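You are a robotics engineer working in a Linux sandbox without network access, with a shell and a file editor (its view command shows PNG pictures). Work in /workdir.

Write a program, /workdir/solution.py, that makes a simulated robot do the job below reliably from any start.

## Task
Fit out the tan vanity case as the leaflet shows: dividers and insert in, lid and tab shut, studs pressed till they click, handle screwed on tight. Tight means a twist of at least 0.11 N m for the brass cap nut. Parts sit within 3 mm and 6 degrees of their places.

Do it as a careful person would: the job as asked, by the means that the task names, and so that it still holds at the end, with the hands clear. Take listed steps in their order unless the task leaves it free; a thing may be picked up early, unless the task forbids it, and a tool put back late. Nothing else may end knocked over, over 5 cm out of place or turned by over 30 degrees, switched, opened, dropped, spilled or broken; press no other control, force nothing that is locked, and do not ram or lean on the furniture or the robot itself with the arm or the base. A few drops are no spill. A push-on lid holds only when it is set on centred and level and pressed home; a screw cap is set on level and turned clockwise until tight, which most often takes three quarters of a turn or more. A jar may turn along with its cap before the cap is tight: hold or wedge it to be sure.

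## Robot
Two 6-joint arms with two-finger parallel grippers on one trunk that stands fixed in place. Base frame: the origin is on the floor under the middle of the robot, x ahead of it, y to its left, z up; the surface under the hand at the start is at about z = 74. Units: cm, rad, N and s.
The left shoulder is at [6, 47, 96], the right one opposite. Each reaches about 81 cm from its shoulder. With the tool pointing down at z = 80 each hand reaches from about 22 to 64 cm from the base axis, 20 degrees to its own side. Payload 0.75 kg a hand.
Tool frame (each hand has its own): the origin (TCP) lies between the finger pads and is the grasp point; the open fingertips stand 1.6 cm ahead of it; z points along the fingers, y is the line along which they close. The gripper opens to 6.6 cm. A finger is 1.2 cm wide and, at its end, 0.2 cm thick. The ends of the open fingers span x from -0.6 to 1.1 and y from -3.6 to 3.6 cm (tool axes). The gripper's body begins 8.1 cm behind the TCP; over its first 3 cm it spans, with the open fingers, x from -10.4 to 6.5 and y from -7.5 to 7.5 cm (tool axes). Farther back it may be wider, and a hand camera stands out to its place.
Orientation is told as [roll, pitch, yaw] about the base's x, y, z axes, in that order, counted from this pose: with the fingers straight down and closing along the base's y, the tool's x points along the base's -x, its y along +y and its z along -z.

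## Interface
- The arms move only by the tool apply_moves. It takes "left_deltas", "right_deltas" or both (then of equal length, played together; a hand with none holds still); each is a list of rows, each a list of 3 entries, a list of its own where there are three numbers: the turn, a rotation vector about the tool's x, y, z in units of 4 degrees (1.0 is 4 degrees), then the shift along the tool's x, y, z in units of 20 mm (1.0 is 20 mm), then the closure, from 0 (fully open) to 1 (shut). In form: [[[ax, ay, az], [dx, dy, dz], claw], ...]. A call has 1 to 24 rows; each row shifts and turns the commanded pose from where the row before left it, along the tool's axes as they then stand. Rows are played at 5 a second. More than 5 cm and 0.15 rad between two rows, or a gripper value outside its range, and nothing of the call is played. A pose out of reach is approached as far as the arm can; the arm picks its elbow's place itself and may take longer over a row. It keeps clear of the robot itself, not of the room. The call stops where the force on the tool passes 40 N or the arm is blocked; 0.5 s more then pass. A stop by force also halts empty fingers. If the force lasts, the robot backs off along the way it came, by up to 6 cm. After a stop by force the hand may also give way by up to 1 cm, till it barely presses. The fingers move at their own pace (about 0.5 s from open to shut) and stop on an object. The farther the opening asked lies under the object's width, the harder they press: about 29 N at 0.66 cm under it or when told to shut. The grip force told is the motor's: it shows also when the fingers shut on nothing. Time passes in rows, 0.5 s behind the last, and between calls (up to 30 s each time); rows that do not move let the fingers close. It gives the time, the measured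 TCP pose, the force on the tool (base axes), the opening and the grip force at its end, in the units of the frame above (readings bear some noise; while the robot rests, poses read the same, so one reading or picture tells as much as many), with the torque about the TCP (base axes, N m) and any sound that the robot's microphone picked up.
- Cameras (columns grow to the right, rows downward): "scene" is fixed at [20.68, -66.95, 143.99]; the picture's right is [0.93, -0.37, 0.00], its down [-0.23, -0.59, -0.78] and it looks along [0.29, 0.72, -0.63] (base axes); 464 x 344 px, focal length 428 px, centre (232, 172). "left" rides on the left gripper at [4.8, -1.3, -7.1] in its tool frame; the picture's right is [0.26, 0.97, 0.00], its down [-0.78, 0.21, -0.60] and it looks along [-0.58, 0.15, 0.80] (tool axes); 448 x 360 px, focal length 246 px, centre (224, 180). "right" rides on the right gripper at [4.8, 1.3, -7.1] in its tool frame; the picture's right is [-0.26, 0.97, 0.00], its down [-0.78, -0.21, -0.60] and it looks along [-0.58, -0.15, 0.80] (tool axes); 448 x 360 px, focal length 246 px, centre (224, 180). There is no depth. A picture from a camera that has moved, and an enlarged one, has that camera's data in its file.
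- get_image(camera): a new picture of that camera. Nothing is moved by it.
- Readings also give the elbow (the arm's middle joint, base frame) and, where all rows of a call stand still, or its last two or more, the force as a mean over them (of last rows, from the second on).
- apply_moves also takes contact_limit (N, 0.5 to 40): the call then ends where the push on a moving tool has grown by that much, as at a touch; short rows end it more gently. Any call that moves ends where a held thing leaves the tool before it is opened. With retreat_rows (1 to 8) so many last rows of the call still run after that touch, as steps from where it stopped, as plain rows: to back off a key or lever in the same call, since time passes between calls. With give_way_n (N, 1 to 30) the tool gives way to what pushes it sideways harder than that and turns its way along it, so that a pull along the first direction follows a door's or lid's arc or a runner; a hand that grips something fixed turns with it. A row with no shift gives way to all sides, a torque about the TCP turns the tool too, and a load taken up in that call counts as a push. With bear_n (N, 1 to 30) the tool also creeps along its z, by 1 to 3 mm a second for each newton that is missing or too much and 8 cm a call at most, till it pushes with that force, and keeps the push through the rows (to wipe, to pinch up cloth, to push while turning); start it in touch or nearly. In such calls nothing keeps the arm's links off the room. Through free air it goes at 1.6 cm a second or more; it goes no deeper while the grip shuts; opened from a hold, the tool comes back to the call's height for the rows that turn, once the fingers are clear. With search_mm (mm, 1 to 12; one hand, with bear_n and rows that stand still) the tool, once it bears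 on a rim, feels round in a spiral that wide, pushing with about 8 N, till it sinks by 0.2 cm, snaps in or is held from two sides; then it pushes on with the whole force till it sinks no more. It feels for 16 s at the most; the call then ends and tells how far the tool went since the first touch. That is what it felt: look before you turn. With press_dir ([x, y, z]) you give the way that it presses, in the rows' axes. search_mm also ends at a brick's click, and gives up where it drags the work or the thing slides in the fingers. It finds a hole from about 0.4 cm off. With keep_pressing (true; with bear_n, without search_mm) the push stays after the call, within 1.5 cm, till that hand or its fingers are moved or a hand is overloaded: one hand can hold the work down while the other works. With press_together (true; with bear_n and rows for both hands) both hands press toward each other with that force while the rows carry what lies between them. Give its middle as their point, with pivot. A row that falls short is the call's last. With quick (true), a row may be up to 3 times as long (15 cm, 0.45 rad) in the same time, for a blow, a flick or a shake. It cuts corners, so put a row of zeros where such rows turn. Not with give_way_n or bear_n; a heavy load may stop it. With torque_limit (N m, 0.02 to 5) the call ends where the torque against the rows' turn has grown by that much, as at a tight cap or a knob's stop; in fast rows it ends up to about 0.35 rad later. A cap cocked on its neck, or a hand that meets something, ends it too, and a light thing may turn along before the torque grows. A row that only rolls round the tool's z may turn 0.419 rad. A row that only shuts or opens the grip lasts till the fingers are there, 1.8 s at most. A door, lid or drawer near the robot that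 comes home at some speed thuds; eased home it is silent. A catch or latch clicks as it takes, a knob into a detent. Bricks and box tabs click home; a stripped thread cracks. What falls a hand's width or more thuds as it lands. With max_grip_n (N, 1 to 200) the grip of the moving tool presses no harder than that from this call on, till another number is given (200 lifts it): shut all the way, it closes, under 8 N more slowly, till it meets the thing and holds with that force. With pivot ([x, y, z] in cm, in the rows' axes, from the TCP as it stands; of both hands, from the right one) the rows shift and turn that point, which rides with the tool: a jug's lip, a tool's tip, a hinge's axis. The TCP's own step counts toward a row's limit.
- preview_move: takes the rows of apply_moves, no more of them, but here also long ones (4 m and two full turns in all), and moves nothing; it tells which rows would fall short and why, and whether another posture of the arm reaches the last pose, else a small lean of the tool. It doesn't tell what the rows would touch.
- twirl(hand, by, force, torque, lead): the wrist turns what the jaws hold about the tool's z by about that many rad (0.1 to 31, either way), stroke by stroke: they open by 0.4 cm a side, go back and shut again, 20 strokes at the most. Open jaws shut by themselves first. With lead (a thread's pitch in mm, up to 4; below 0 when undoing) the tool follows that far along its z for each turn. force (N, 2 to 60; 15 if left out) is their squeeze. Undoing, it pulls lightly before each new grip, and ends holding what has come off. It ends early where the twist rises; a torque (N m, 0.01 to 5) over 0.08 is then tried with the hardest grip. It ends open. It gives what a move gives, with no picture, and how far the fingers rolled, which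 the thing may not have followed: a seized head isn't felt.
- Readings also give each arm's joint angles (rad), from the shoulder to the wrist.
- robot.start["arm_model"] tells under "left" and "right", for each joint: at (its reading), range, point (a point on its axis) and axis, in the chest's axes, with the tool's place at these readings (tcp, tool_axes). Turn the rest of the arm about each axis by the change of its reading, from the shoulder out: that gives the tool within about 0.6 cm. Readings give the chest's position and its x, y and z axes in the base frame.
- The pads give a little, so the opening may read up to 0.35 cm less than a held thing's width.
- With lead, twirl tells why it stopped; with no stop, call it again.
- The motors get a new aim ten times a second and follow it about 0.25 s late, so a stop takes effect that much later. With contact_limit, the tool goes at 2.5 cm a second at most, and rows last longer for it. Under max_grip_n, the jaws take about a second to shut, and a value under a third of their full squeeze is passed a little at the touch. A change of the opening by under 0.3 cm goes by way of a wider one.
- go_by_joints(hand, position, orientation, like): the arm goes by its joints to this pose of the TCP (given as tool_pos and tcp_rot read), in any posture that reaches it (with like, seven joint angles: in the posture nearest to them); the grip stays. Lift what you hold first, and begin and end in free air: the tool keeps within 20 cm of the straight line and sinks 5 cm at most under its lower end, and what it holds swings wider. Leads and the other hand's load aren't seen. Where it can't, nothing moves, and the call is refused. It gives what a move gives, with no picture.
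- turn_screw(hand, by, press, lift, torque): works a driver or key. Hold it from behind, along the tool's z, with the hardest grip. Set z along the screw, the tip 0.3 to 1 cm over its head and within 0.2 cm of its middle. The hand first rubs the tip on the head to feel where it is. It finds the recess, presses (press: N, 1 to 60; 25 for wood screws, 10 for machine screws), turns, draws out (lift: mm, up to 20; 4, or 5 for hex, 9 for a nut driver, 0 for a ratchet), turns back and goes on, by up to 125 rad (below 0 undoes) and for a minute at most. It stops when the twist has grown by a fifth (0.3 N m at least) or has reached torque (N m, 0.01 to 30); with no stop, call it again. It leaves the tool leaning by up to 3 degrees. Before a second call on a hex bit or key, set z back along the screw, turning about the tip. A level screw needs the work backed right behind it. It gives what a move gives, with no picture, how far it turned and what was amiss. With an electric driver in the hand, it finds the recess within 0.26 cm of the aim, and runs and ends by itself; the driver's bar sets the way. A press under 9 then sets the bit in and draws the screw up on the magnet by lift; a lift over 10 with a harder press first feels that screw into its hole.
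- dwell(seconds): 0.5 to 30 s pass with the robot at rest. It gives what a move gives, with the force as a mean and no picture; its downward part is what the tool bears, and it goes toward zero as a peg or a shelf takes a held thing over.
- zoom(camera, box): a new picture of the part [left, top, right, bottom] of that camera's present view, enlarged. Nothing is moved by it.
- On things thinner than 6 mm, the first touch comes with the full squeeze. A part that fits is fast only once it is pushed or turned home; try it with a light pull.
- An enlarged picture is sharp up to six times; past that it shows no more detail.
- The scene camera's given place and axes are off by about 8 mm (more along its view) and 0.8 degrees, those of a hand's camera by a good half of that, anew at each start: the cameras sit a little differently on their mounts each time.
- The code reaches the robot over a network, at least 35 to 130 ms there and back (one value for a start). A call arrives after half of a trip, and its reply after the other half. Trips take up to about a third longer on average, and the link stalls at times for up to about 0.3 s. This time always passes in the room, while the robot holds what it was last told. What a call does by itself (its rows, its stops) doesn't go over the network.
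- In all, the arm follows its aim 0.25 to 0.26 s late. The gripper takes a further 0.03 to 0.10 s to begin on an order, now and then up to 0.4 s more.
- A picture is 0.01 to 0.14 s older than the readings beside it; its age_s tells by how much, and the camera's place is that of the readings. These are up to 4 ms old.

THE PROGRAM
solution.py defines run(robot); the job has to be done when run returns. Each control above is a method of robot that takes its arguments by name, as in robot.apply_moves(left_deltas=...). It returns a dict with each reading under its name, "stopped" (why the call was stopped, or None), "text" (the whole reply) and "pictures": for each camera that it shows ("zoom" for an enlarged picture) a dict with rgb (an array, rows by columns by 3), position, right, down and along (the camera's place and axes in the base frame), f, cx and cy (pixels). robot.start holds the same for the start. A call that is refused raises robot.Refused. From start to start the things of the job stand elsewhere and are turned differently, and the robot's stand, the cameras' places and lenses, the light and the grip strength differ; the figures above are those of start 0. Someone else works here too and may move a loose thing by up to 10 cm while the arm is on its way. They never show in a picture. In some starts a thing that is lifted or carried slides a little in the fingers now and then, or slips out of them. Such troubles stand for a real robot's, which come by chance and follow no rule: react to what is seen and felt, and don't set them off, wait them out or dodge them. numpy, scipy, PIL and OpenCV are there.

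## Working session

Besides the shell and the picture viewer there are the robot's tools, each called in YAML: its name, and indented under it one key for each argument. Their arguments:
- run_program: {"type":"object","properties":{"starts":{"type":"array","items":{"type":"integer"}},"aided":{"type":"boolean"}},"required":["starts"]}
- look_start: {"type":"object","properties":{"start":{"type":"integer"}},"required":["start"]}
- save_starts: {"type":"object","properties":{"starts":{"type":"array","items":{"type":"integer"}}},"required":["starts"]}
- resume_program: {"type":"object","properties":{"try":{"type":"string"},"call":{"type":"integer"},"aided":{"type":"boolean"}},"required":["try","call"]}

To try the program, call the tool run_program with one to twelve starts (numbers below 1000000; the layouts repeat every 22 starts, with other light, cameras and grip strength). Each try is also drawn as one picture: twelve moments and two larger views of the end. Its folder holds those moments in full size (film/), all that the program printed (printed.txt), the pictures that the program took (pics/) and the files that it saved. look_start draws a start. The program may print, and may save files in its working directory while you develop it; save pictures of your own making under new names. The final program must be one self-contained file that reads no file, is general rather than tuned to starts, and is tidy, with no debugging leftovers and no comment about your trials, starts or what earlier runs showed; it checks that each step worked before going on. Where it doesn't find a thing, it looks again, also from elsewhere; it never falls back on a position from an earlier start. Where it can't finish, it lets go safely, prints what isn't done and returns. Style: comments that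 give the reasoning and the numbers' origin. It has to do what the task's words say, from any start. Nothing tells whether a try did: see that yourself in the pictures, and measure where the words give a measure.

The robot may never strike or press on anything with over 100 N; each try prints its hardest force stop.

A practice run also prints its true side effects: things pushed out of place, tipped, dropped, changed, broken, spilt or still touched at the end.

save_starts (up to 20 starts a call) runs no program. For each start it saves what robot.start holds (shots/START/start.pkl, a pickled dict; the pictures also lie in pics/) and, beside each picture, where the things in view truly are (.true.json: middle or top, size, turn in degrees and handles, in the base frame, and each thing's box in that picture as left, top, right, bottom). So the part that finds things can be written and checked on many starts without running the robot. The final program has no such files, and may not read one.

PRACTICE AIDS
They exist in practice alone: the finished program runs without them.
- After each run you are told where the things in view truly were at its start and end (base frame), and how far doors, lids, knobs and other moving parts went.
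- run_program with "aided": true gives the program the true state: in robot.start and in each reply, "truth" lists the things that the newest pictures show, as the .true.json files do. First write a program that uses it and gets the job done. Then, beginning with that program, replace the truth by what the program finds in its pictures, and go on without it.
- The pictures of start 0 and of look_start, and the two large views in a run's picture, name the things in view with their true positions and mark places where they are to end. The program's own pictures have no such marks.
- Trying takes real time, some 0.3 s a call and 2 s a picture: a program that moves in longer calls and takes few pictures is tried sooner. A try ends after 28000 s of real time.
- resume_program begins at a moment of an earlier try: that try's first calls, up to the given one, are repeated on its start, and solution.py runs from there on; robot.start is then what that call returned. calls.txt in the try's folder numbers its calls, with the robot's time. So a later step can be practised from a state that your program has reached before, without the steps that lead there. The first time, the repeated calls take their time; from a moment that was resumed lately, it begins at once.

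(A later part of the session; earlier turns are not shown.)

```bash
cd /workdir; ls; wc -l src/*; ls runs 2>/dev/null | tail -20; cat tools/o; cat tools/sum
```

```text
build
exp
frozen
pics
runs
shots
solution.py
src
start0
tmp
tools
    89 src/00_head.py
   284 src/10_arm.py
    58 src/20_view.py
   108 src/30_calib.py
   152 src/40_shapes.py
    73 src/45_kit.py
   131 src/50_fit.py
   163 src/55_find.py
   202 src/60_bench.py
   235 src/65_sight.py
   248 src/70_hands.py
   303 src/75_case.py
   356 src/80_job.py
  2402 total
037_start52
037_start53
037_start54
037_start55
038_start54
039_start53
040_start53
041_start53
042_start56
043_start56
044_start56
044_start57
044_start58
044_start59
044_start60
044_start61
044_start62
044_start63
044_start64
044_start65
#!/bin/bash
# tools/o run [from-call] [to-call]
sed 's/  */ /g; s/ (the readings.*//' /workdir/runs/$1/out.txt | grep -v calibration | awk -v a=${2:-0} -v b=${3:-99999} '/^#/{n=substr($1,2)+0} n>=a&&n<=b' | cut -c1-180
#!/bin/bash
# tools/sum NNN : setbacks and ends of all tries of a run
for d in $(ls -dv /workdir/runs/$1_*); do echo "-- $(basename $d) $(tail -1 $d/out.txt) pecks $(grep -c ' peck' $d/out.txt) relays $(grep -c ' relay' $d/out.txt)"; awk '/^#/{n=$1} !/^#/||/FAILED|stopped/{print n,$0}' $d/out.txt | sed 's/  */ /g; s/ (the readings.*//' | cut -c1-150; done
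```

```bash
cd /workdir; cat src/80_job*
```

```text
# ---------------------------------------------------------------- the job

FLOOR, RIBS = 0.5, 5.0                # heights in the case: of its floor, and of the tops of the grooves' ribs
SEATS = {LONG: FLOOR, SHORT: FLOOR, INSERT: FLOOR + 4.4, STUD: LID_TOP - 0.6, COLLAR: LID_TOP,
         HANDLE: LID_TOP + 0.7, NUT: LID_TOP + 1.1}
# Dividers are let go once their grooves guide them, before the hand meets the lid or the other divider.
RELEASES = {LONG: RIBS - 1.2, SHORT: FLOOR + 0.9, INSERT: SEATS[INSERT]}
# A pin or post finds its hole from about 1 mm off. After two misses the next tries are made that far aside.
PROBES = [(0, 0), (0, 0)] + [(0.11 * np.cos(a), 0.11 * np.sin(a)) for a in np.array([0, 180, 90, 270]) * DEG]
THREAD, PITCH = 12 * np.pi, 0.1 / (2 * np.pi)       # a nut reaches its seat after six turns of 1 mm
# Twists in N m. A nut that runs free reads 0.02, and readings scatter by as much again, so TIGHT makes sure of the
# 0.11 asked for. FIRM is aimed at; not far beyond it the fingers slip.
TIGHT, FIRM = 0.15, 0.2


class Job(CaseHandler):
    """The leaflet's steps."""

    def look_down(self):
        """Views past the held part, by which its hold is measured."""
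        arm = self.left
        views = [snap(arm)]
        if arm.load.shape in BRASSES:
            views.append(snap(arm, moved(arm.tip(), [(0.5, 0, 0.5)])[0], 7))
        self.check_hold(arm, views[-1])
        return views

    def hover(self, seats, height, aside=0.0):
        """Bring the held part over the easiest of its seats in the case. With the hand standing aside,
        the camera sees past the part. Measures part and case, and returns that seat."""
        arm, part = self.left, self.left.load
        for _ in range(2):
            low = self.case.T @ seats @ inv(arm.hold)
            high = shift(z=height) @ low @ shift(-aside)
            cost = sum(self.bench.effort(arm, T, arm.gap + 1, self.bench.others(part)) for T in (low, high))
            cost += 0.2 * np.nan_to_num(abs(arm.solve(high) - arm.q).max(1))
            if np.isinf(cost.min()):
                self.put_aside(arm)
                raise Setback("the %s can't be brought to its place as it was held" % NAMES[part.shape])
            self.bench.go(arm, high[cost.argmin()])
            seat, views = seats[cost.argmin()], self.look_down()
            # The insert fills the whole picture; for it, the last look at the case must do.
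            if part.shape is INSERT or self.case_shows(views, [0.15, 0.15, 0.04, 0.002, 0.002, 0.008], 0.4):
                return turned_to(seat, (inv(self.case.T) @ part.T)[:3, 1]) if part.shape in BRASSES else seat
            self.find_case()
        raise Setback("the case doesn't show where it should")

    def held_height(self):
        """How high in the case the held part's underside is."""
        return (inv(self.case.T) @ self.left.tip() @ self.left.hold)[2, 3]

    def work_down(self, stops, wiggle=0.0, most_lag=0.4):
        """Lead the held part through poses in the case, swaying by wiggle so that it slips off an edge.
        Each mm that it lags behind costs 1.5 N, so that is checked every four rows. Tells whether it arrived."""
        arm = self.left
        stops = [arm.tip() @ arm.hold] + [self.case.T @ stop for stop in stops]
        T = np.vstack([between(a, b, 0.06 if wiggle else 0.25)[1:] for a, b in zip(stops, stops[1:])])
        phase = np.arange(len(T) - 1)
        T[:-1] = T[:-1] @ pose(rz(wiggle / 12 * np.sin(0.8 * phase)),
                               wiggle * np.c_[np.cos(1.3 * phase) / 2, np.sin(1.3 * phase), 0 * phase])
        path = arm.solve(T @ inv(arm.hold))
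        if np.isnan(path).any():
            raise Setback("out of the left arm's reach")
        for piece in np.array_split(path, -(-len(path) // 4)):
            arm.play(arm.aims_along(piece, 0.3, fine=True))
            lag = (arm.tip() - arm.tip(piece[-1]))[2, 3]
            if lag > 0.55:
                arm.press(0, 2)
                break
        note("worked", lag, gap_between(stops[-1], arm.tip() @ arm.hold) * [10, 10, 10, 57, 57, 57], arm.reply["left_force"])
        return lag < most_lag

    def ease_down(self, stop, most_lag=0.4):
        """Lower the held part to a pose in the case. Where it catches, lift it free and come again, swaying."""
        if self.work_down([stop], 0, most_lag):
            return True
        self.left.glide(shift(z=0.4) @ self.left.tip())
        return self.work_down([stop], 0.25, most_lag)

    def offset(self, part, seat):
        """Look how a part sits: how far its middle is from where it belongs, and how far it is turned."""
        views = self.bench.inspect(self.use(self.left), part, 2, 24 if part.shape.radius > 2 else 14)
        if not self.case_shows(views):
            relative = inv(self.case.T) @ part.T
            self.find_case()
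            part.T = self.case.T @ relative
            views = self.bench.inspect(self.left, part, 2, 20)
        trials = [Thing(part.shape, T) for T in between(self.case.T @ seat, part.T, 0.8)]
        for trial in trials:
            trial.quality = fit(trial, views, self.bench.others(part), [0.15, 0.15, 0.4, 0.04, 0.04, 0.02], 0.5)
        best = max(trials, key=lambda trial: trial.quality + 0.05 * (trial is trials[0]))
        part.T, part.quality = best.T, best.quality
        error = inv(self.case.T @ seat) @ part.T
        way = moved(error, [part.shape.middle])[0] - part.shape.middle
        note("sits", np.array([t.quality for t in trials]), way * 10, tilt_of(error) / DEG, part)
        if part.quality < (0.18 if part.shape is NUT else 0.28):      # a seated nut's sides mirror the leather
            self.bench.things.remove(part)
            self.missed[part.shape], self.placed = self.case.middle, None
            raise Setback("the %s is not in its place" % NAMES[part.shape])
        return way, tilt_of(error)

    def push_home(self, place, force):
        """Press with shut fingertips on a place in the case."""
        arm = self.left
        ways = pose(rx(np.array([0, 8, 15]) * DEG), place)[:, None, None] @ PLUMB
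        T = self.easiest(shift(z=0.5) @ ways.reshape(-1, 1, 4, 4), 0, self.bench.others(*self.loose(*NAMES)) + [self.case])[0]
        arm.opening = 0
        self.bench.go(arm, T @ shift(z=-HOVER - max(RIM - place[2], 0)))
        arm.glide(T, 0.8)
        arm.settle(T, 0.06)
        arm.glide(shift(z=-0.8) @ T, 0.3)
        arm.press(force)
        note("pushed", moved(inv(self.case.T), [arm.tip()[:3, 3]]) - place)
        arm.glide(T @ shift(z=-HOVER - max(RIM - place[2], 0)), 1.0)

    def place(self, seat):
        """Note that the held part is at its seat, and no longer goes with the hand."""
        arm = self.left
        self.placed, arm.load.T, arm.load = (arm.load, seat), arm.tip() @ arm.hold, None

    def accept(self, force=0):
        """Make sure that the part just placed sits right. One that stands proud is pressed home, and so is a stud
        that has not been heard to snap in, or has popped out again."""
        part, seat = self.placed
        for attempt in range(4):
            way, lean = self.offset(part, seat)
            fast = part.shape is not STUD or self.left.heard.rfind("snap") > self.left.heard.rfind("pop") or attempt == 3
            if norm(way) < 0.22 and lean < 5 * DEG and fast:          # the task allows 3 mm and 6 degrees
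                self.fitted[part], self.placed = seat, None
                return self.put_case(self.case.T)
            if not force or attempt == 3 or norm(way[:2]) > 0.35 or lean > 12 * DEG:
                self.placed = None
                raise Setback("the %s doesn't sit in its place" % NAMES[part.shape])
            top = [1.0 * (part.shape is LONG), 0, part.shape.corners[:, 2].max()]
            self.push_home(moved(inv(self.case.T) @ part.T, [top])[0], force + 3 * attempt)

    def lower_inside(self, kind):
        """Lower a divider or the insert into the case. It has only a millimetre or two to spare, so it goes in
        askew: one end dips in well clear of the wall and is laid against it, and then the other end can't catch."""
        arm = self.left
        # Holding the long divider, the hand's rail would meet the open lid, so it leans away from it.
        lowest = pose(rx(4 * DEG * (kind is LONG)), RELEASES[kind] * UP)
        seats = lowest @ pose(rz(np.pi / 2 * (kind is SHORT))) @ likenesses(kind)
        if not arm.load:
            self.fetch(kind, seats, 45 * DEG)
        low = self.hover(seats, RIM + 1.8 - RELEASES[kind])
        seat = shift(z=RIM - RELEASES[kind]) @ low
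        side = np.array([1.0, 1.0 * (kind is INSERT), 0])             # the end or corner that leads, in the part
        side *= np.sign((seat[:3, :3] @ side)[1] - 1e-6) * -1         # toward the front: the hand tips from the lid
        tipped = seat @ pose(turn(0.5 * np.cross(UP, side / kind.corners.max(0))))
        dip = 0.5 * abs(side).sum()
        side[1] *= 1.4                # across the case, the insert's place in the fingers is known less well
        start = self.case.T @ shift(z=dip + 0.4) @ tipped @ shift(*-0.25 * side) @ inv(arm.hold)
        arm.glide(start)
        arm.settle(start, 0.08)
        entry = [shift(z=dip - 0.6) @ tipped @ shift(*aside * side) for aside in (-0.25, 0.2)]
        going = self.work_down(entry + [shift(z=-0.7) @ seat @ shift(*0.16 * side), shift(z=-1.3) @ seat])
        self.look_down()
        # The hand steadies itself just over the ribs, where a divider must find its grooves. If one end catches
        # there, the divider turns in the fingers at about 2 N, so even a small lag counts.
        for height, most_lag in [(RIBS + 0.3, 0.4), (RIBS - 0.6, 0.22)] * (kind in STOOD) + [(RELEASES[kind], 0.4)]:
            stop = shift(z=height - RIM) @ seat
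            going = going and self.ease_down(stop, most_lag)
            if going and height > RIBS:
                arm.settle(self.case.T @ stop @ inv(arm.hold), 0.08, 3)
        self.look_down()
        underside = moved(inv(self.case.T) @ arm.load.T, kind.corners[kind.corners[:, 2] < 0.01])
        if underside[:, 2].max() > (RIM - 0.7 if kind is INSERT else RIBS - 0.5):
            arm.glide(shift(z=RIM + 2.5 - self.held_height()) @ arm.tip())
            raise Setback("the %s caught on the way in" % NAMES[kind])
        self.place(shift(z=SEATS[kind]) @ inv(lowest) @ low)
        self.let_go(arm)

    def fit_inside(self, kind, again):
        if not self.placed:
            if again:
                if self.left.load and kind is INSERT:   # it blocks the camera's view
                    self.put_aside(self.left)
                self.find_case()
                if not self.left.load:
                    self.bring_case(12)
            self.lower_inside(kind)
        self.accept(8)

    def mate(self, at, entry, sure):
        """Start the held part on a post or in a hole, whose mouth it meets at the height entry. It has
        found it if it sinks by sure. Sliding about would drag the case along, so the hand pecks.
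        Returns the part's seat."""
        arm, kind = self.left, self.left.load.shape
        for probe in PROBES:
            seat = self.hover(shift(*at, entry) @ likenesses(kind), 1.5, 1.2 * (kind is not HANDLE))
            if kind is STUD and inv(arm.hold)[2, 3] < sure + 0.15:     # the fingertips would meet the lid first
                break
            T = shift(*probe) @ self.case.T @ seat @ inv(arm.hold)
            arm.play(arm.aims_along(arm.line(shift(z=0.5) @ T, shift(z=1.2) @ T), 0.5, fine=True))
            arm.heard = ""
            arm.dip(T, sure + 0.47)
            note("peck", self.held_height() - entry, gap_between(T, arm.tip()) * [10, 10, 10, 57, 57, 57], arm.reply["left_force"])
            if "snap" in arm.heard or self.held_height() < entry - sure:
                return pose(seat[:3, :3], (*at, SEATS[kind]))
            arm.glide(shift(z=1.5) @ T)
        self.put_aside(arm)           # to be taken afresh
        raise Setback("the %s did not find its place" % NAMES[kind])

    def fit_stud(self, at, again):
        arm = self.left
        if not self.placed:
            if not arm.load:
                self.fetch(STUD, shift(*at, LID_TOP) @ likenesses(STUD), 50 * DEG)
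            seat = self.mate(at, LID_TOP, 0.28)
            for force in (8, 15):
                if "snap" not in arm.heard:
                    arm.press(force)
                    note("press", force, self.held_height() - SEATS[STUD], arm.reply["left_force"])
            self.place(seat)
            self.let_go(arm)
        self.accept(18)

    def fit_on_posts(self, kind, at, again):
        """Slip a collar over a post, or the handle over both."""
        if not self.placed:
            if not self.left.load:
                self.fetch(kind, shift(*at, SEATS[kind] + 0.5) @ likenesses(kind))
            seat = self.mate(at, POST_TOP, 0.3)
            self.ease_down(shift(z=0.1) @ seat)
            self.place(seat)
            self.let_go(self.left)
        self.accept()

    def nut_grip(self, axis, heading):
        """Where the fingertips hold a nut on its post: near its foot, and with the last joint's axis through it."""
        height = SEATS[NUT] + 0.5 + PITCH * max(THREAD - self.wound, 0)
        return pose(rz(heading) @ DOWN, moved(self.case.T, [(*axis, height)])[0]) @ shift(0.3)

    def regrip_nut(self, axis, q6):
        """Open, turn the last joint back to q6 and take the nut again."""
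        arm = self.left
        arm.press(0, 1)
        arm.grip(2.6)
        arm.spin(q6 - arm.q[5], 0.41)
        arm.settle(self.nut_grip(axis, yaw_of(arm.tip() @ pose(DOWN))), 0.07, 4)
        if not 1.35 < arm.grip(0) < 1.95:
            raise Setback("the fingers missed the cap nut")

    def tighten(self):
        """Turn the nut on in small steps till it resists firmly, and tell the greatest mean of three readings of
        its twist. The case would turn along at about 0.17 N m, so the hand bears down on it."""
        arm, twists = self.left, [0, 0]
        arm.press(8)
        while len(twists) < 10 and np.mean(twists[-3:]) < FIRM:
            arm.spin(-0.07, 0.08)
            twists.append(arm.reply["left_torque"] @ -arm.command[:3, 2])
        note("twists", 8, np.array(twists[2:]), arm.gap, arm.reply["left_force"])
        return np.convolve(twists, np.ones(3) / 3).max()

    def screw_down(self, at):
        """Run the held nut down its post, stroke by stroke, and tighten it. Lowering the last joint's angle turns
        it clockwise."""
        arm, twists = self.left, []
        for _ in range(22):
            if self.wound < THREAD - 0.4:
                before = arm.q[5]
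                arm.spin(-np.clip(THREAD + 0.1 - self.wound, 0.1, max(before + 2.75, 0.1)), 0.4, torque_limit=0.08)
                self.wound += before - arm.q[5]
                note("stroke", self.wound, arm.gap, arm.reply["left_torque"], moved(inv(self.case.T), [arm.tip()[:3, 3]]))
            elif (felt := self.tighten()) < TIGHT / 2:
                self.wound -= 1       # it still runs free, so it has not followed all the turns
            else:
                twists.append(felt)
                if felt > FIRM or len(twists) > 2 and max(twists) > TIGHT:
                    return
                if len(twists) > 3:
                    break
            self.regrip_nut(at, 2.75 if self.wound < THREAD - 0.4 else max(arm.q[5], -1.5))
        raise Setback("the cap nut did not get tight")

    def fit_nut(self, at, again):
        arm = self.left
        if self.placed:
            way, lean = self.offset(*self.placed)
            if norm(way[:2]) > 0.3 or lean > 10 * DEG:
                self.placed = None
                raise Setback("the cap nut is not on its post")
            T = self.easiest(inv(self.case.T) @ self.nut_grip(at, np.arange(6.0))[:, None], 2.6, [self.case])[0]
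            arm.opening = 2.6
            self.bench.go(arm, T @ shift(z=-HOVER))
            arm.glide(T)
            self.regrip_nut(at, 2.75)
        else:
            if not arm.load:
                self.fetch(NUT, shift(*at, POST_TOP) @ likenesses(NUT), 1 * DEG)
            self.place(self.mate(at, POST_TOP, 0.15))
            self.wound = 0
        try:
            self.screw_down(at)
        finally:
            self.let_go(arm)
        self.accept()

    def recover(self):
        """After a setback, free any hand that holds nothing, or nothing that it can go on with."""
        for arm in self.arms:
            part = arm.load
            if part is self.case:
                self.release_case()
            elif part and arm.gap < GRIPS[part.shape][0] - (0.28 if part.shape in STOOD else 0.5):
                self.bench.things.remove(part)
                self.missed[part.shape], arm.load = arm.tip()[:3, 3], None
            elif not part and self.bench.distance(arm.tip()[None, :3, 3], self.bench.things) < 1.5:
                self.let_go(arm)

    def empty_hands(self):
        """Leave whatever a hand holds on the table, and take both hands clear."""
        self.recover()
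        for arm in self.arms:
            if arm.load:
                self.put_aside(arm)
        for arm in self.arms:
            self.use(arm)

    def steps(self):
        yield "the survey", lambda again: self.survey()
        yield "standing the case within reach", lambda again: self.bring_case(4 if again else 1)
        for kind in (LONG, SHORT, INSERT):
            yield "the " + NAMES[kind], partial(self.fit_inside, kind)
        yield "the lid", self.shut_lid
        yield "the tab", self.shut_tab
        for number, at in enumerate(HOLES, 1):
            yield "stud %d" % number, partial(self.fit_stud, at)
        for number, at in enumerate(POSTS, 1):
            yield "collar %d" % number, partial(self.fit_on_posts, COLLAR, at)
        yield "the handle", partial(self.fit_on_posts, HANDLE, (0, 0))
        for number, at in enumerate(POSTS, 1):
            yield "cap nut %d" % number, partial(self.fit_nut, at)

    def attempt(self, name, step, tries=5):
        for number in range(tries):
            try:
                if number:
                    self.recover()
                step(again=number > 0)
                return True
            except Setback as setback:
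                print("%s: %s" % (name, setback))
        return False


def run(robot):
    job = Job(robot)
    steps = list(job.steps())
    while steps and job.attempt(*steps[0]):
        del steps[0]
    job.attempt("clearing the hands", lambda again: job.empty_hands())
    print("Not done: " + ", ".join(name for name, _ in steps) if steps else "The case is fitted out.")
```

```bash
cd /workdir; tools/o 044_start61 100 420
```

```text
#101 181s case 0.57 [-7.07 0.29 -1.58 0.07 -0.1 -1.16] Ca[44.76 17.9 77.93] y-72.7 t0
#101 181s ===== 2 the long divider cpu 44
#105 188s confirm 0.56 Lo[37.43 35.52 76.81] y16.1 t0
#105 188s fetch 1.51 0.00
#108 196s hover 0.41 [-0.32 0.67 0.05 0.02 0.12 -0.02] Lo[37.41 35.58 76.82] y16.1 t0
#111 199s settle 1 [-0.6 0.19 -0.34 -0.03 0.02 0.02]
#112 200s grip 0.28
#116 209s hold [0.24 0.27 0.27 0.22 0.18 -0.07] [0.75 5.89 -0.73] Lo[44.59 17.94 85.03] y107.8 t4
#116 209s case 0.70 [-0.05 -0.49 -0.08 0.02 -0.09 0.04] Ca[44.76 17.86 77.93] y-72.7 t0
#117 210s settle 0 [0.16 -0.15 0.96 0.11 -0.21 -0.04]
#121 215s worked -0.18 [1.1 2.5 -1.66 0.41 0.02 0.28] [-5.9, 7.1, 1.2]
#122 215s hold [0.31 0.24 0.24 0.18 -0.03 -0.05] [-0.02 0.03 -0.16] Lo[44.72 18.01 82.57] y107.7 t4
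#124 218s worked -0.13 [0.48 0.76 -1.19 0.22 0.18 -0.07] [0.4, 1.0, 2.8]
#125 218s settle 1 [0.21 -0.03 -1.52 0 0.34 0.06]
#126 220s worked 0.02 [-2.05 -1.04 0.29 0.16 0.41 -0.49] [0.8, 1.1, 7.7]
#127 220s worked 0.52 [1.04 -2.64 5.12 -0.33 -0.49 -0.31] [-0.9, 1.1, 17.4]
#131 226s worked 0.52 [1.86 -3.49 5.06 -0.49 -0.48 -0.07] [4.1, -4.2, 5.1]
#132 226s hold [0.31 0.27 0.23 0.21 -0 -0.04] [-0.04 -0.06 0] Lo[44.75 17.42 80.55] y107.2 t4
#139 237s case 0.59 [3.89 -5.44 0.53 -0.12 -0.25 0.88] Ca[45.14 17.32 77.98] y-71.8 t0
#139 237s sits [0.23 0.2 0.19 0.2 0.37 0.37] [0.3 3.77 38.31] 5.30 Lo[44.79 17.23 80.61] y106.3 t5
the long divider: the long divider doesn't sit in its place
#143 244s case 0.57 [0.17 0.37 -0.54 -0.01 -0.11 0.05] Ca[45.17 17.35 77.93] y-71.8 t0
#143 244s case move 8.42 -3.58 None None
#147 256s confirm 0.49 Lo[44.84 17.21 80.55] y106.4 t5
#147 256s fetch 1.91 0.00
#149 260s hover 0.37 [-0.27 0.41 -0.04 -0.12 0.03 0.09] Lo[44.82 17.26 80.54] y106.4 t5
#154 266s settle 3 [0.1 0.01 -0.86 -0.12 -0.35 0.14]
#155 266s grip 0.28
#158 270s hold [0.29 0.26 0.23 0.23 -0.07 -0.07] [-0.01 0.09 0.02] Lo[44.9 17.41 85.78] y108.2 t4
#158 270s case 0.71 [-1.17 0.82 0.22 0.04 -0.07 -0.19] Ca[45.05 17.43 77.95] y-71.9 t0
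#160 273s settle 1 [0.25 0.29 -1.41 0.03 -0.24 -0.21]
#163 277s worked 0.03 [0.75 1.74 0.36 0.35 0.25 0.23] [-5.3, 4.9, 0.2]
#164 277s hold [0.26 0.26 0.25 0.17 -0.08 -0.06] [1.7 0.49 0.06] Lo[44.93 17.64 82.75] y108.2 t4
#166 279s worked -0.00 [0.37 1.58 0.03 0.14 0.21 0.05] [0.1, 0.6, 2.3]
#169 282s settle 2 [-2.28 0.17 -0.53 0.38 0.38 -0.39]
#170 283s worked -0.03 [0.16 -0.58 -0.34 -0.12 0.14 0.21] [0.5, 1.2, 1.8]
#171 284s worked -0.01 [0.65 -0.5 -0.15 -0.1 0.09 0.16] [1.5, -0.6, 2.2]
#172 284s hold [0.32 0.28 0.24 0.24 -0.07 -0.07] [0.01 0 -0.02] Lo[44.96 17.3 80.05] y108.2 t4
#179 297s case 0.59 [0.2 -1.41 0.15 -0.02 -0.2 0.23] Ca[45.06 17.29 77.96] y-71.7 t0
#179 297s sits [0.68 0.64 0.28 0.21 0.18 0.18] [-0.74 -0.52 -0.65] 0.21 Lo[45.15 17.24 76.7] y108.3 t0
#179 297s ===== 3 the short divider cpu 52
#183 305s confirm 0.59 Sh[38.56 31.42 76.77] y-164.1 t1
#183 305s fetch 1.55 20.00
#185 308s hover 0.53 [-0.15 -0.44 0.01 -0.27 -0.03 -0.06] Sh[38.54 31.38 76.77] y-164.2 t0
#192 316s settle 4 [-1.18 -0.39 -0.26 0.07 0.6 -0.36]
#193 317s grip 0.28
#196 323s hold [0.42 0.38 0.33 0.3 -0.02 -0.04] [-0.08 0.08 -0.08] Sh[44.93 17.42 85.6] y-161.4 t1
#196 323s case 0.72 [0.29 -0.43 -0.25 0.03 -0.07 0.09] Ca[45.1 17.25 77.94] y-71.6 t0
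#198 326s settle 1 [-0.04 0.57 -0.74 -0.51 -0.17 -0.01]
#202 332s worked 0.05 [-0.02 -2.35 0.47 -0.35 -0.03 -0.12] [1.1, -0.3, 3.6]
#203 332s hold [0.42 0.38 0.34 0.33 -0.04 -0.04] [-0.01 0.02 0] Sh[45.13 17.01 82.76] y-161.7 t0
#205 334s worked 0.01 [-0.57 -0.38 0.09 -0.01 0.05 -0.18] [1.3, -0.6, 1.8]
#205 334s settle 0 [-0.55 -0.34 0.1 -0.01 0.05 -0.18]
#206 335s worked 0.07 [-0.68 0.21 0.75 -0.09 -0.01 0.18] [0.8, -1.4, 2.2]
#210 340s worked -0.15 [-1.14 1.15 -1.51 0.24 0.32 0.41] [-4.5, 3.9, 1.8]
#211 340s hold [0.16 0.12 0.09 -0.07 -0.12 -0.09] [0 0 0] Sh[45.01 17.36 77.49] y-161.3 t0
#219 354s case 0.60 [0.25 0.29 0.42 0.06 -0.13 0.11] Ca[45.12 17.27 77.98] y-71.5 t0
#219 354s sits [0.47 0.46] [0.61 -0.99 -0.46] 0.91 Sh[45.04 17.35 76.73] y-161.4 t1
#219 354s ===== 4 the insert cpu 53
#223 363s confirm 0.62 In[29.79 6.63 75.2] y2.5 t0
#223 363s fetch 0.00 0.00
#225 367s hover 0.54 [-0.7 0.4 -0.54 0.02 0.3 0.18] In[29.73 6.67 75.15] y2.7 t0
#228 371s settle 1 [-0.24 0.07 -0.04 -0.25 0.12 0]
#229 372s grip 1.30
#232 378s hold [0.46 0.41 0.38 0.4 0.27 -0.02] [-0.08 -0.23 -0.22] In[44.93 17.22 84.92] y-71.6 t0
#234 382s settle 1 [0.65 0.18 -0.49 -0.1 0.31 -0.11]
#239 389s worked 0.02 [-1.16 0.14 0.14 -0.14 0.33 0.26] [-5.5, 3.7, 0.9]
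#240 389s hold [0.41 0.38 0.34 0.34 -0.09 0.02] [0.13 0.05 0.52] In[45 17.26 81.89] y-71.5 t0
#242 391s worked 0.06 [0.86 -0.5 0.6 0.07 0.06 -0.18] [-0.1, 0.3, 1.8]
#243 391s hold [0.34 0.33 0.28 0.28 0 -0.02] [-0.01 -0.1 -0.03] In[45.17 17.19 80.32] y-71.7 t0
#250 405s case 0.69 [-0.24 0.53 -0.07 0.06 -0.19 -0.03] Ca[45.09 17.33 77.97] y-71.5 t0
#250 405s sits [0.62 0.49] [0.19 0.74 -0.17] 6.62 In[45.18 17.34 80.26] y-71.6 t7
#250 405s way 4 0.03
#259 419s settle 7 [-0.2 -0.13 0.35 0.34 -0.09 0.03]
#261 421s pushed [-0.01 -0.07 -0.09]
#266 431s case 0.69 [0.19 -0.57 -0.21 -0.02 -0.15 0.03] Ca[45.11 17.28 77.95] y-71.5 t0
#266 431s sits [0.46 0.6 0.57] [-2.12 -0.79 -0.14] 5.69 In[44.98 17.45 80.24] y-71.5 t6
#266 431s way 4 0.03
#272 441s settle 4 [-0.13 -0.3 -0.12 -0.18 0.2 0.08]
#274 444s pushed [-0.02 0.09 -0.09]
#279 453s case 0.66 [-0.73 0.54 -0.14 0.01 -0.1 -0.04] Ca[45.04 17.33 77.94] y-71.6 t0
#279 453s sits [0.59 0.6 0.57] [-2.3 -0.98 -0.38] 5.06 In[44.89 17.52 80.2] y-71.7 t5
#279 453s way 4 0.03
#287 466s settle 6 [0.45 -0.19 0.2 -0.01 0.07 0.02]
#289 468s pushed [-0.01 0.04 -0.02]
#294 477s case 0.69 [0.01 -0.07 0.15 0.03 -0.16 -0.02] Ca[45.04 17.32 77.95] y-71.6 t0
#294 477s sits [0.59 0.57 0.59] [-2.26 -1.26 -0.02] 4.58 In[44.86 17.5 80.25] y-71.7 t5
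the insert: the insert doesn't sit in its place
#298 487s case 0.57 [0.12 -0.76 -0.32 -0.03 -0.09 0.12] Ca[45.06 17.25 77.92] y-71.4 t0
#298 487s case move 8.40 -3.60 None None
#303 502s confirm 0.59 In[44.91 17.51 80.2] y-71.6 t5
#303 502s fetch 0.02 0.00
#305 507s hover 0.45 [-1.03 -0.68 -0.15 -0.71 -0.1 -0.02] In[44.81 17.46 80.18] y-71.6 t4
#309 511s settle 2 [-0.25 0.52 0.05 -0.2 0.04 -0.25]
#310 512s grip 1.36
#313 515s hold [0.43 0.38 0.37 0.36 0.31 0.01] [0.13 0.02 0.24] In[45.23 17.26 84.94] y-71.6 t1
#315 518s settle 1 [0.4 -0.34 -0.59 -0.26 -0.11 0.06]
#320 525s worked 0.02 [0.08 0 0.11 -0.01 0.5 0.17] [-8.4, 7.1, 0.8]
#321 525s hold [0.43 0.39 0.34 0.36 -0.09 0] [0.17 0.32 0.67] In[45.03 17.22 81.78] y-71.6 t1
#323 528s worked 0.00 [1.04 -1.05 -0 -0.18 -0.03 0.07] [0.9, -0.5, 2.3]
#324 528s hold [0.4 0.36 0.32 0.33 -0.01 0.1] [0.01 -0.07 0.06] In[45.1 17.12 80.23] y-71.4 t0
#331 542s case 0.69 [0.11 0.09 0.5 0.05 -0.23 0.15] Ca[45.06 17.25 77.97] y-71.3 t0
#331 542s sits [0.64 0.63] [0.23 0.95 -0.02] 6.06 In[45.17 17.26 80.27] y-71.4 t6
#331 542s way 4 0.03
#335 550s settle 2 [-0.41 0.47 -0.75 0.57 -0.09 -0.06]
#337 553s pushed [0.01 0.03 -0.08]
#342 562s case 0.71 [-0.55 0.16 -0.55 0.05 -0.18 -0.02] Ca[45.01 17.27 77.91] y-71.3 t0
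#342 562s sits [0.47 0.59 0.62] [-1.38 -0.19 0.15] 6.31 In[44.96 17.39 80.23] y-71.4 t6
#342 562s way 4 0.03
#348 573s settle 4 [-0.06 0.27 0.13 0.59 0.27 -0.06]
#350 575s pushed [0.1 0 -0.07]
#355 584s case 0.67 [0.17 -0.41 0.33 -0.01 -0.11 -0.01] Ca[45.03 17.23 77.95] y-71.3 t0
#355 584s sits [0.47 0.58 0.59] [-2.56 -0.51 -0.15] 5.02 In[44.91 17.46 80.23] y-71.5 t5
#355 584s way 4 0.03
#360 594s settle 3 [0.49 0.03 0.17 0.29 -0.19 0.17]
#362 596s pushed [0.14 0.02 -0.07]
#367 605s case 0.66 [0.02 -0.06 0.3 -0 -0.04 0.04] Ca[45.04 17.22 77.98] y-71.3 t0
#367 605s sits [0.6 0.59 0.59] [-2.48 -0.93 -0.36] 5.06 In[44.87 17.43 80.24] y-71.5 t5
the insert: the insert doesn't sit in its place
#371 615s case 0.56 [0.2 -0.39 -0.28 0.03 -0.13 -0.07] Ca[45.05 17.18 77.95] y-71.4 t0
#371 615s case move 8.44 -3.56 None None
#376 629s confirm 0.61 In[44.95 17.42 80.2] y-71.4 t5
#376 629s fetch 0.02 0.00
#378 633s hover 0.46 [-1.03 -0.11 0.02 -0.24 -0.02 0.28] In[44.85 17.41 80.2] y-71.2 t5
#381 636s settle 1 [-0.25 -0.32 0.73 -0.03 -0.15 0.08]
#382 638s grip 1.36
#385 640s hold [0.46 0.4 0.38 0.36 0.36 -0.01] [0.22 0.05 0.47] In[45.16 17.11 84.98] y-71.5 t2
#386 642s settle 0 [0.15 0.28 0.56 -0.04 0.32 0.3]
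#391 650s worked -0.03 [-0.97 -0.56 -0.43 0.1 0.55 0.08] [-7.0, 5.0, -0.2]
#392 650s hold [0.43 0.39 0.35 0.38 -0.09 0.01] [0.23 0.51 0.86] In[44.9 17.07 81.76] y-71.6 t1
#394 652s worked 0.05 [0.44 0.04 0.41 -0.26 0.18 -0.12] [-0.5, -0.7, 1.7]
#395 652s hold [0.37 0.35 0.3 0.31 0 0.06] [0.01 -0.07 0.05] In[45.05 17.19 80.32] y-71.5 t0
#402 666s case 0.69 [0.35 -0.36 0.07 0.06 -0.17 -0.11] Ca[45.08 17.14 77.96] y-71.5 t0
#402 666s sits [0.44 0.64] [-1.28 0.29 -0.01] 6.18 In[45.08 17.28 80.26] y-71.3 t6
#402 666s way 4 0.03
#408 676s settle 4 [-0.35 -0.07 -0.51 0.06 -0.12 0.14]
#410 679s pushed [0 -0.02 -0.1]
#415 688s case 0.67 [-0.32 -0.11 0.05 -0.01 -0.08 -0.05] Ca[45.06 17.14 77.96] y-71.5 t0
#415 688s sits [0.46 0.63 0.63] [-2.11 -0.27 -0.25] 5.81 In[44.97 17.33 80.24] y-71.6 t6
#415 688s way 4 0.03
```

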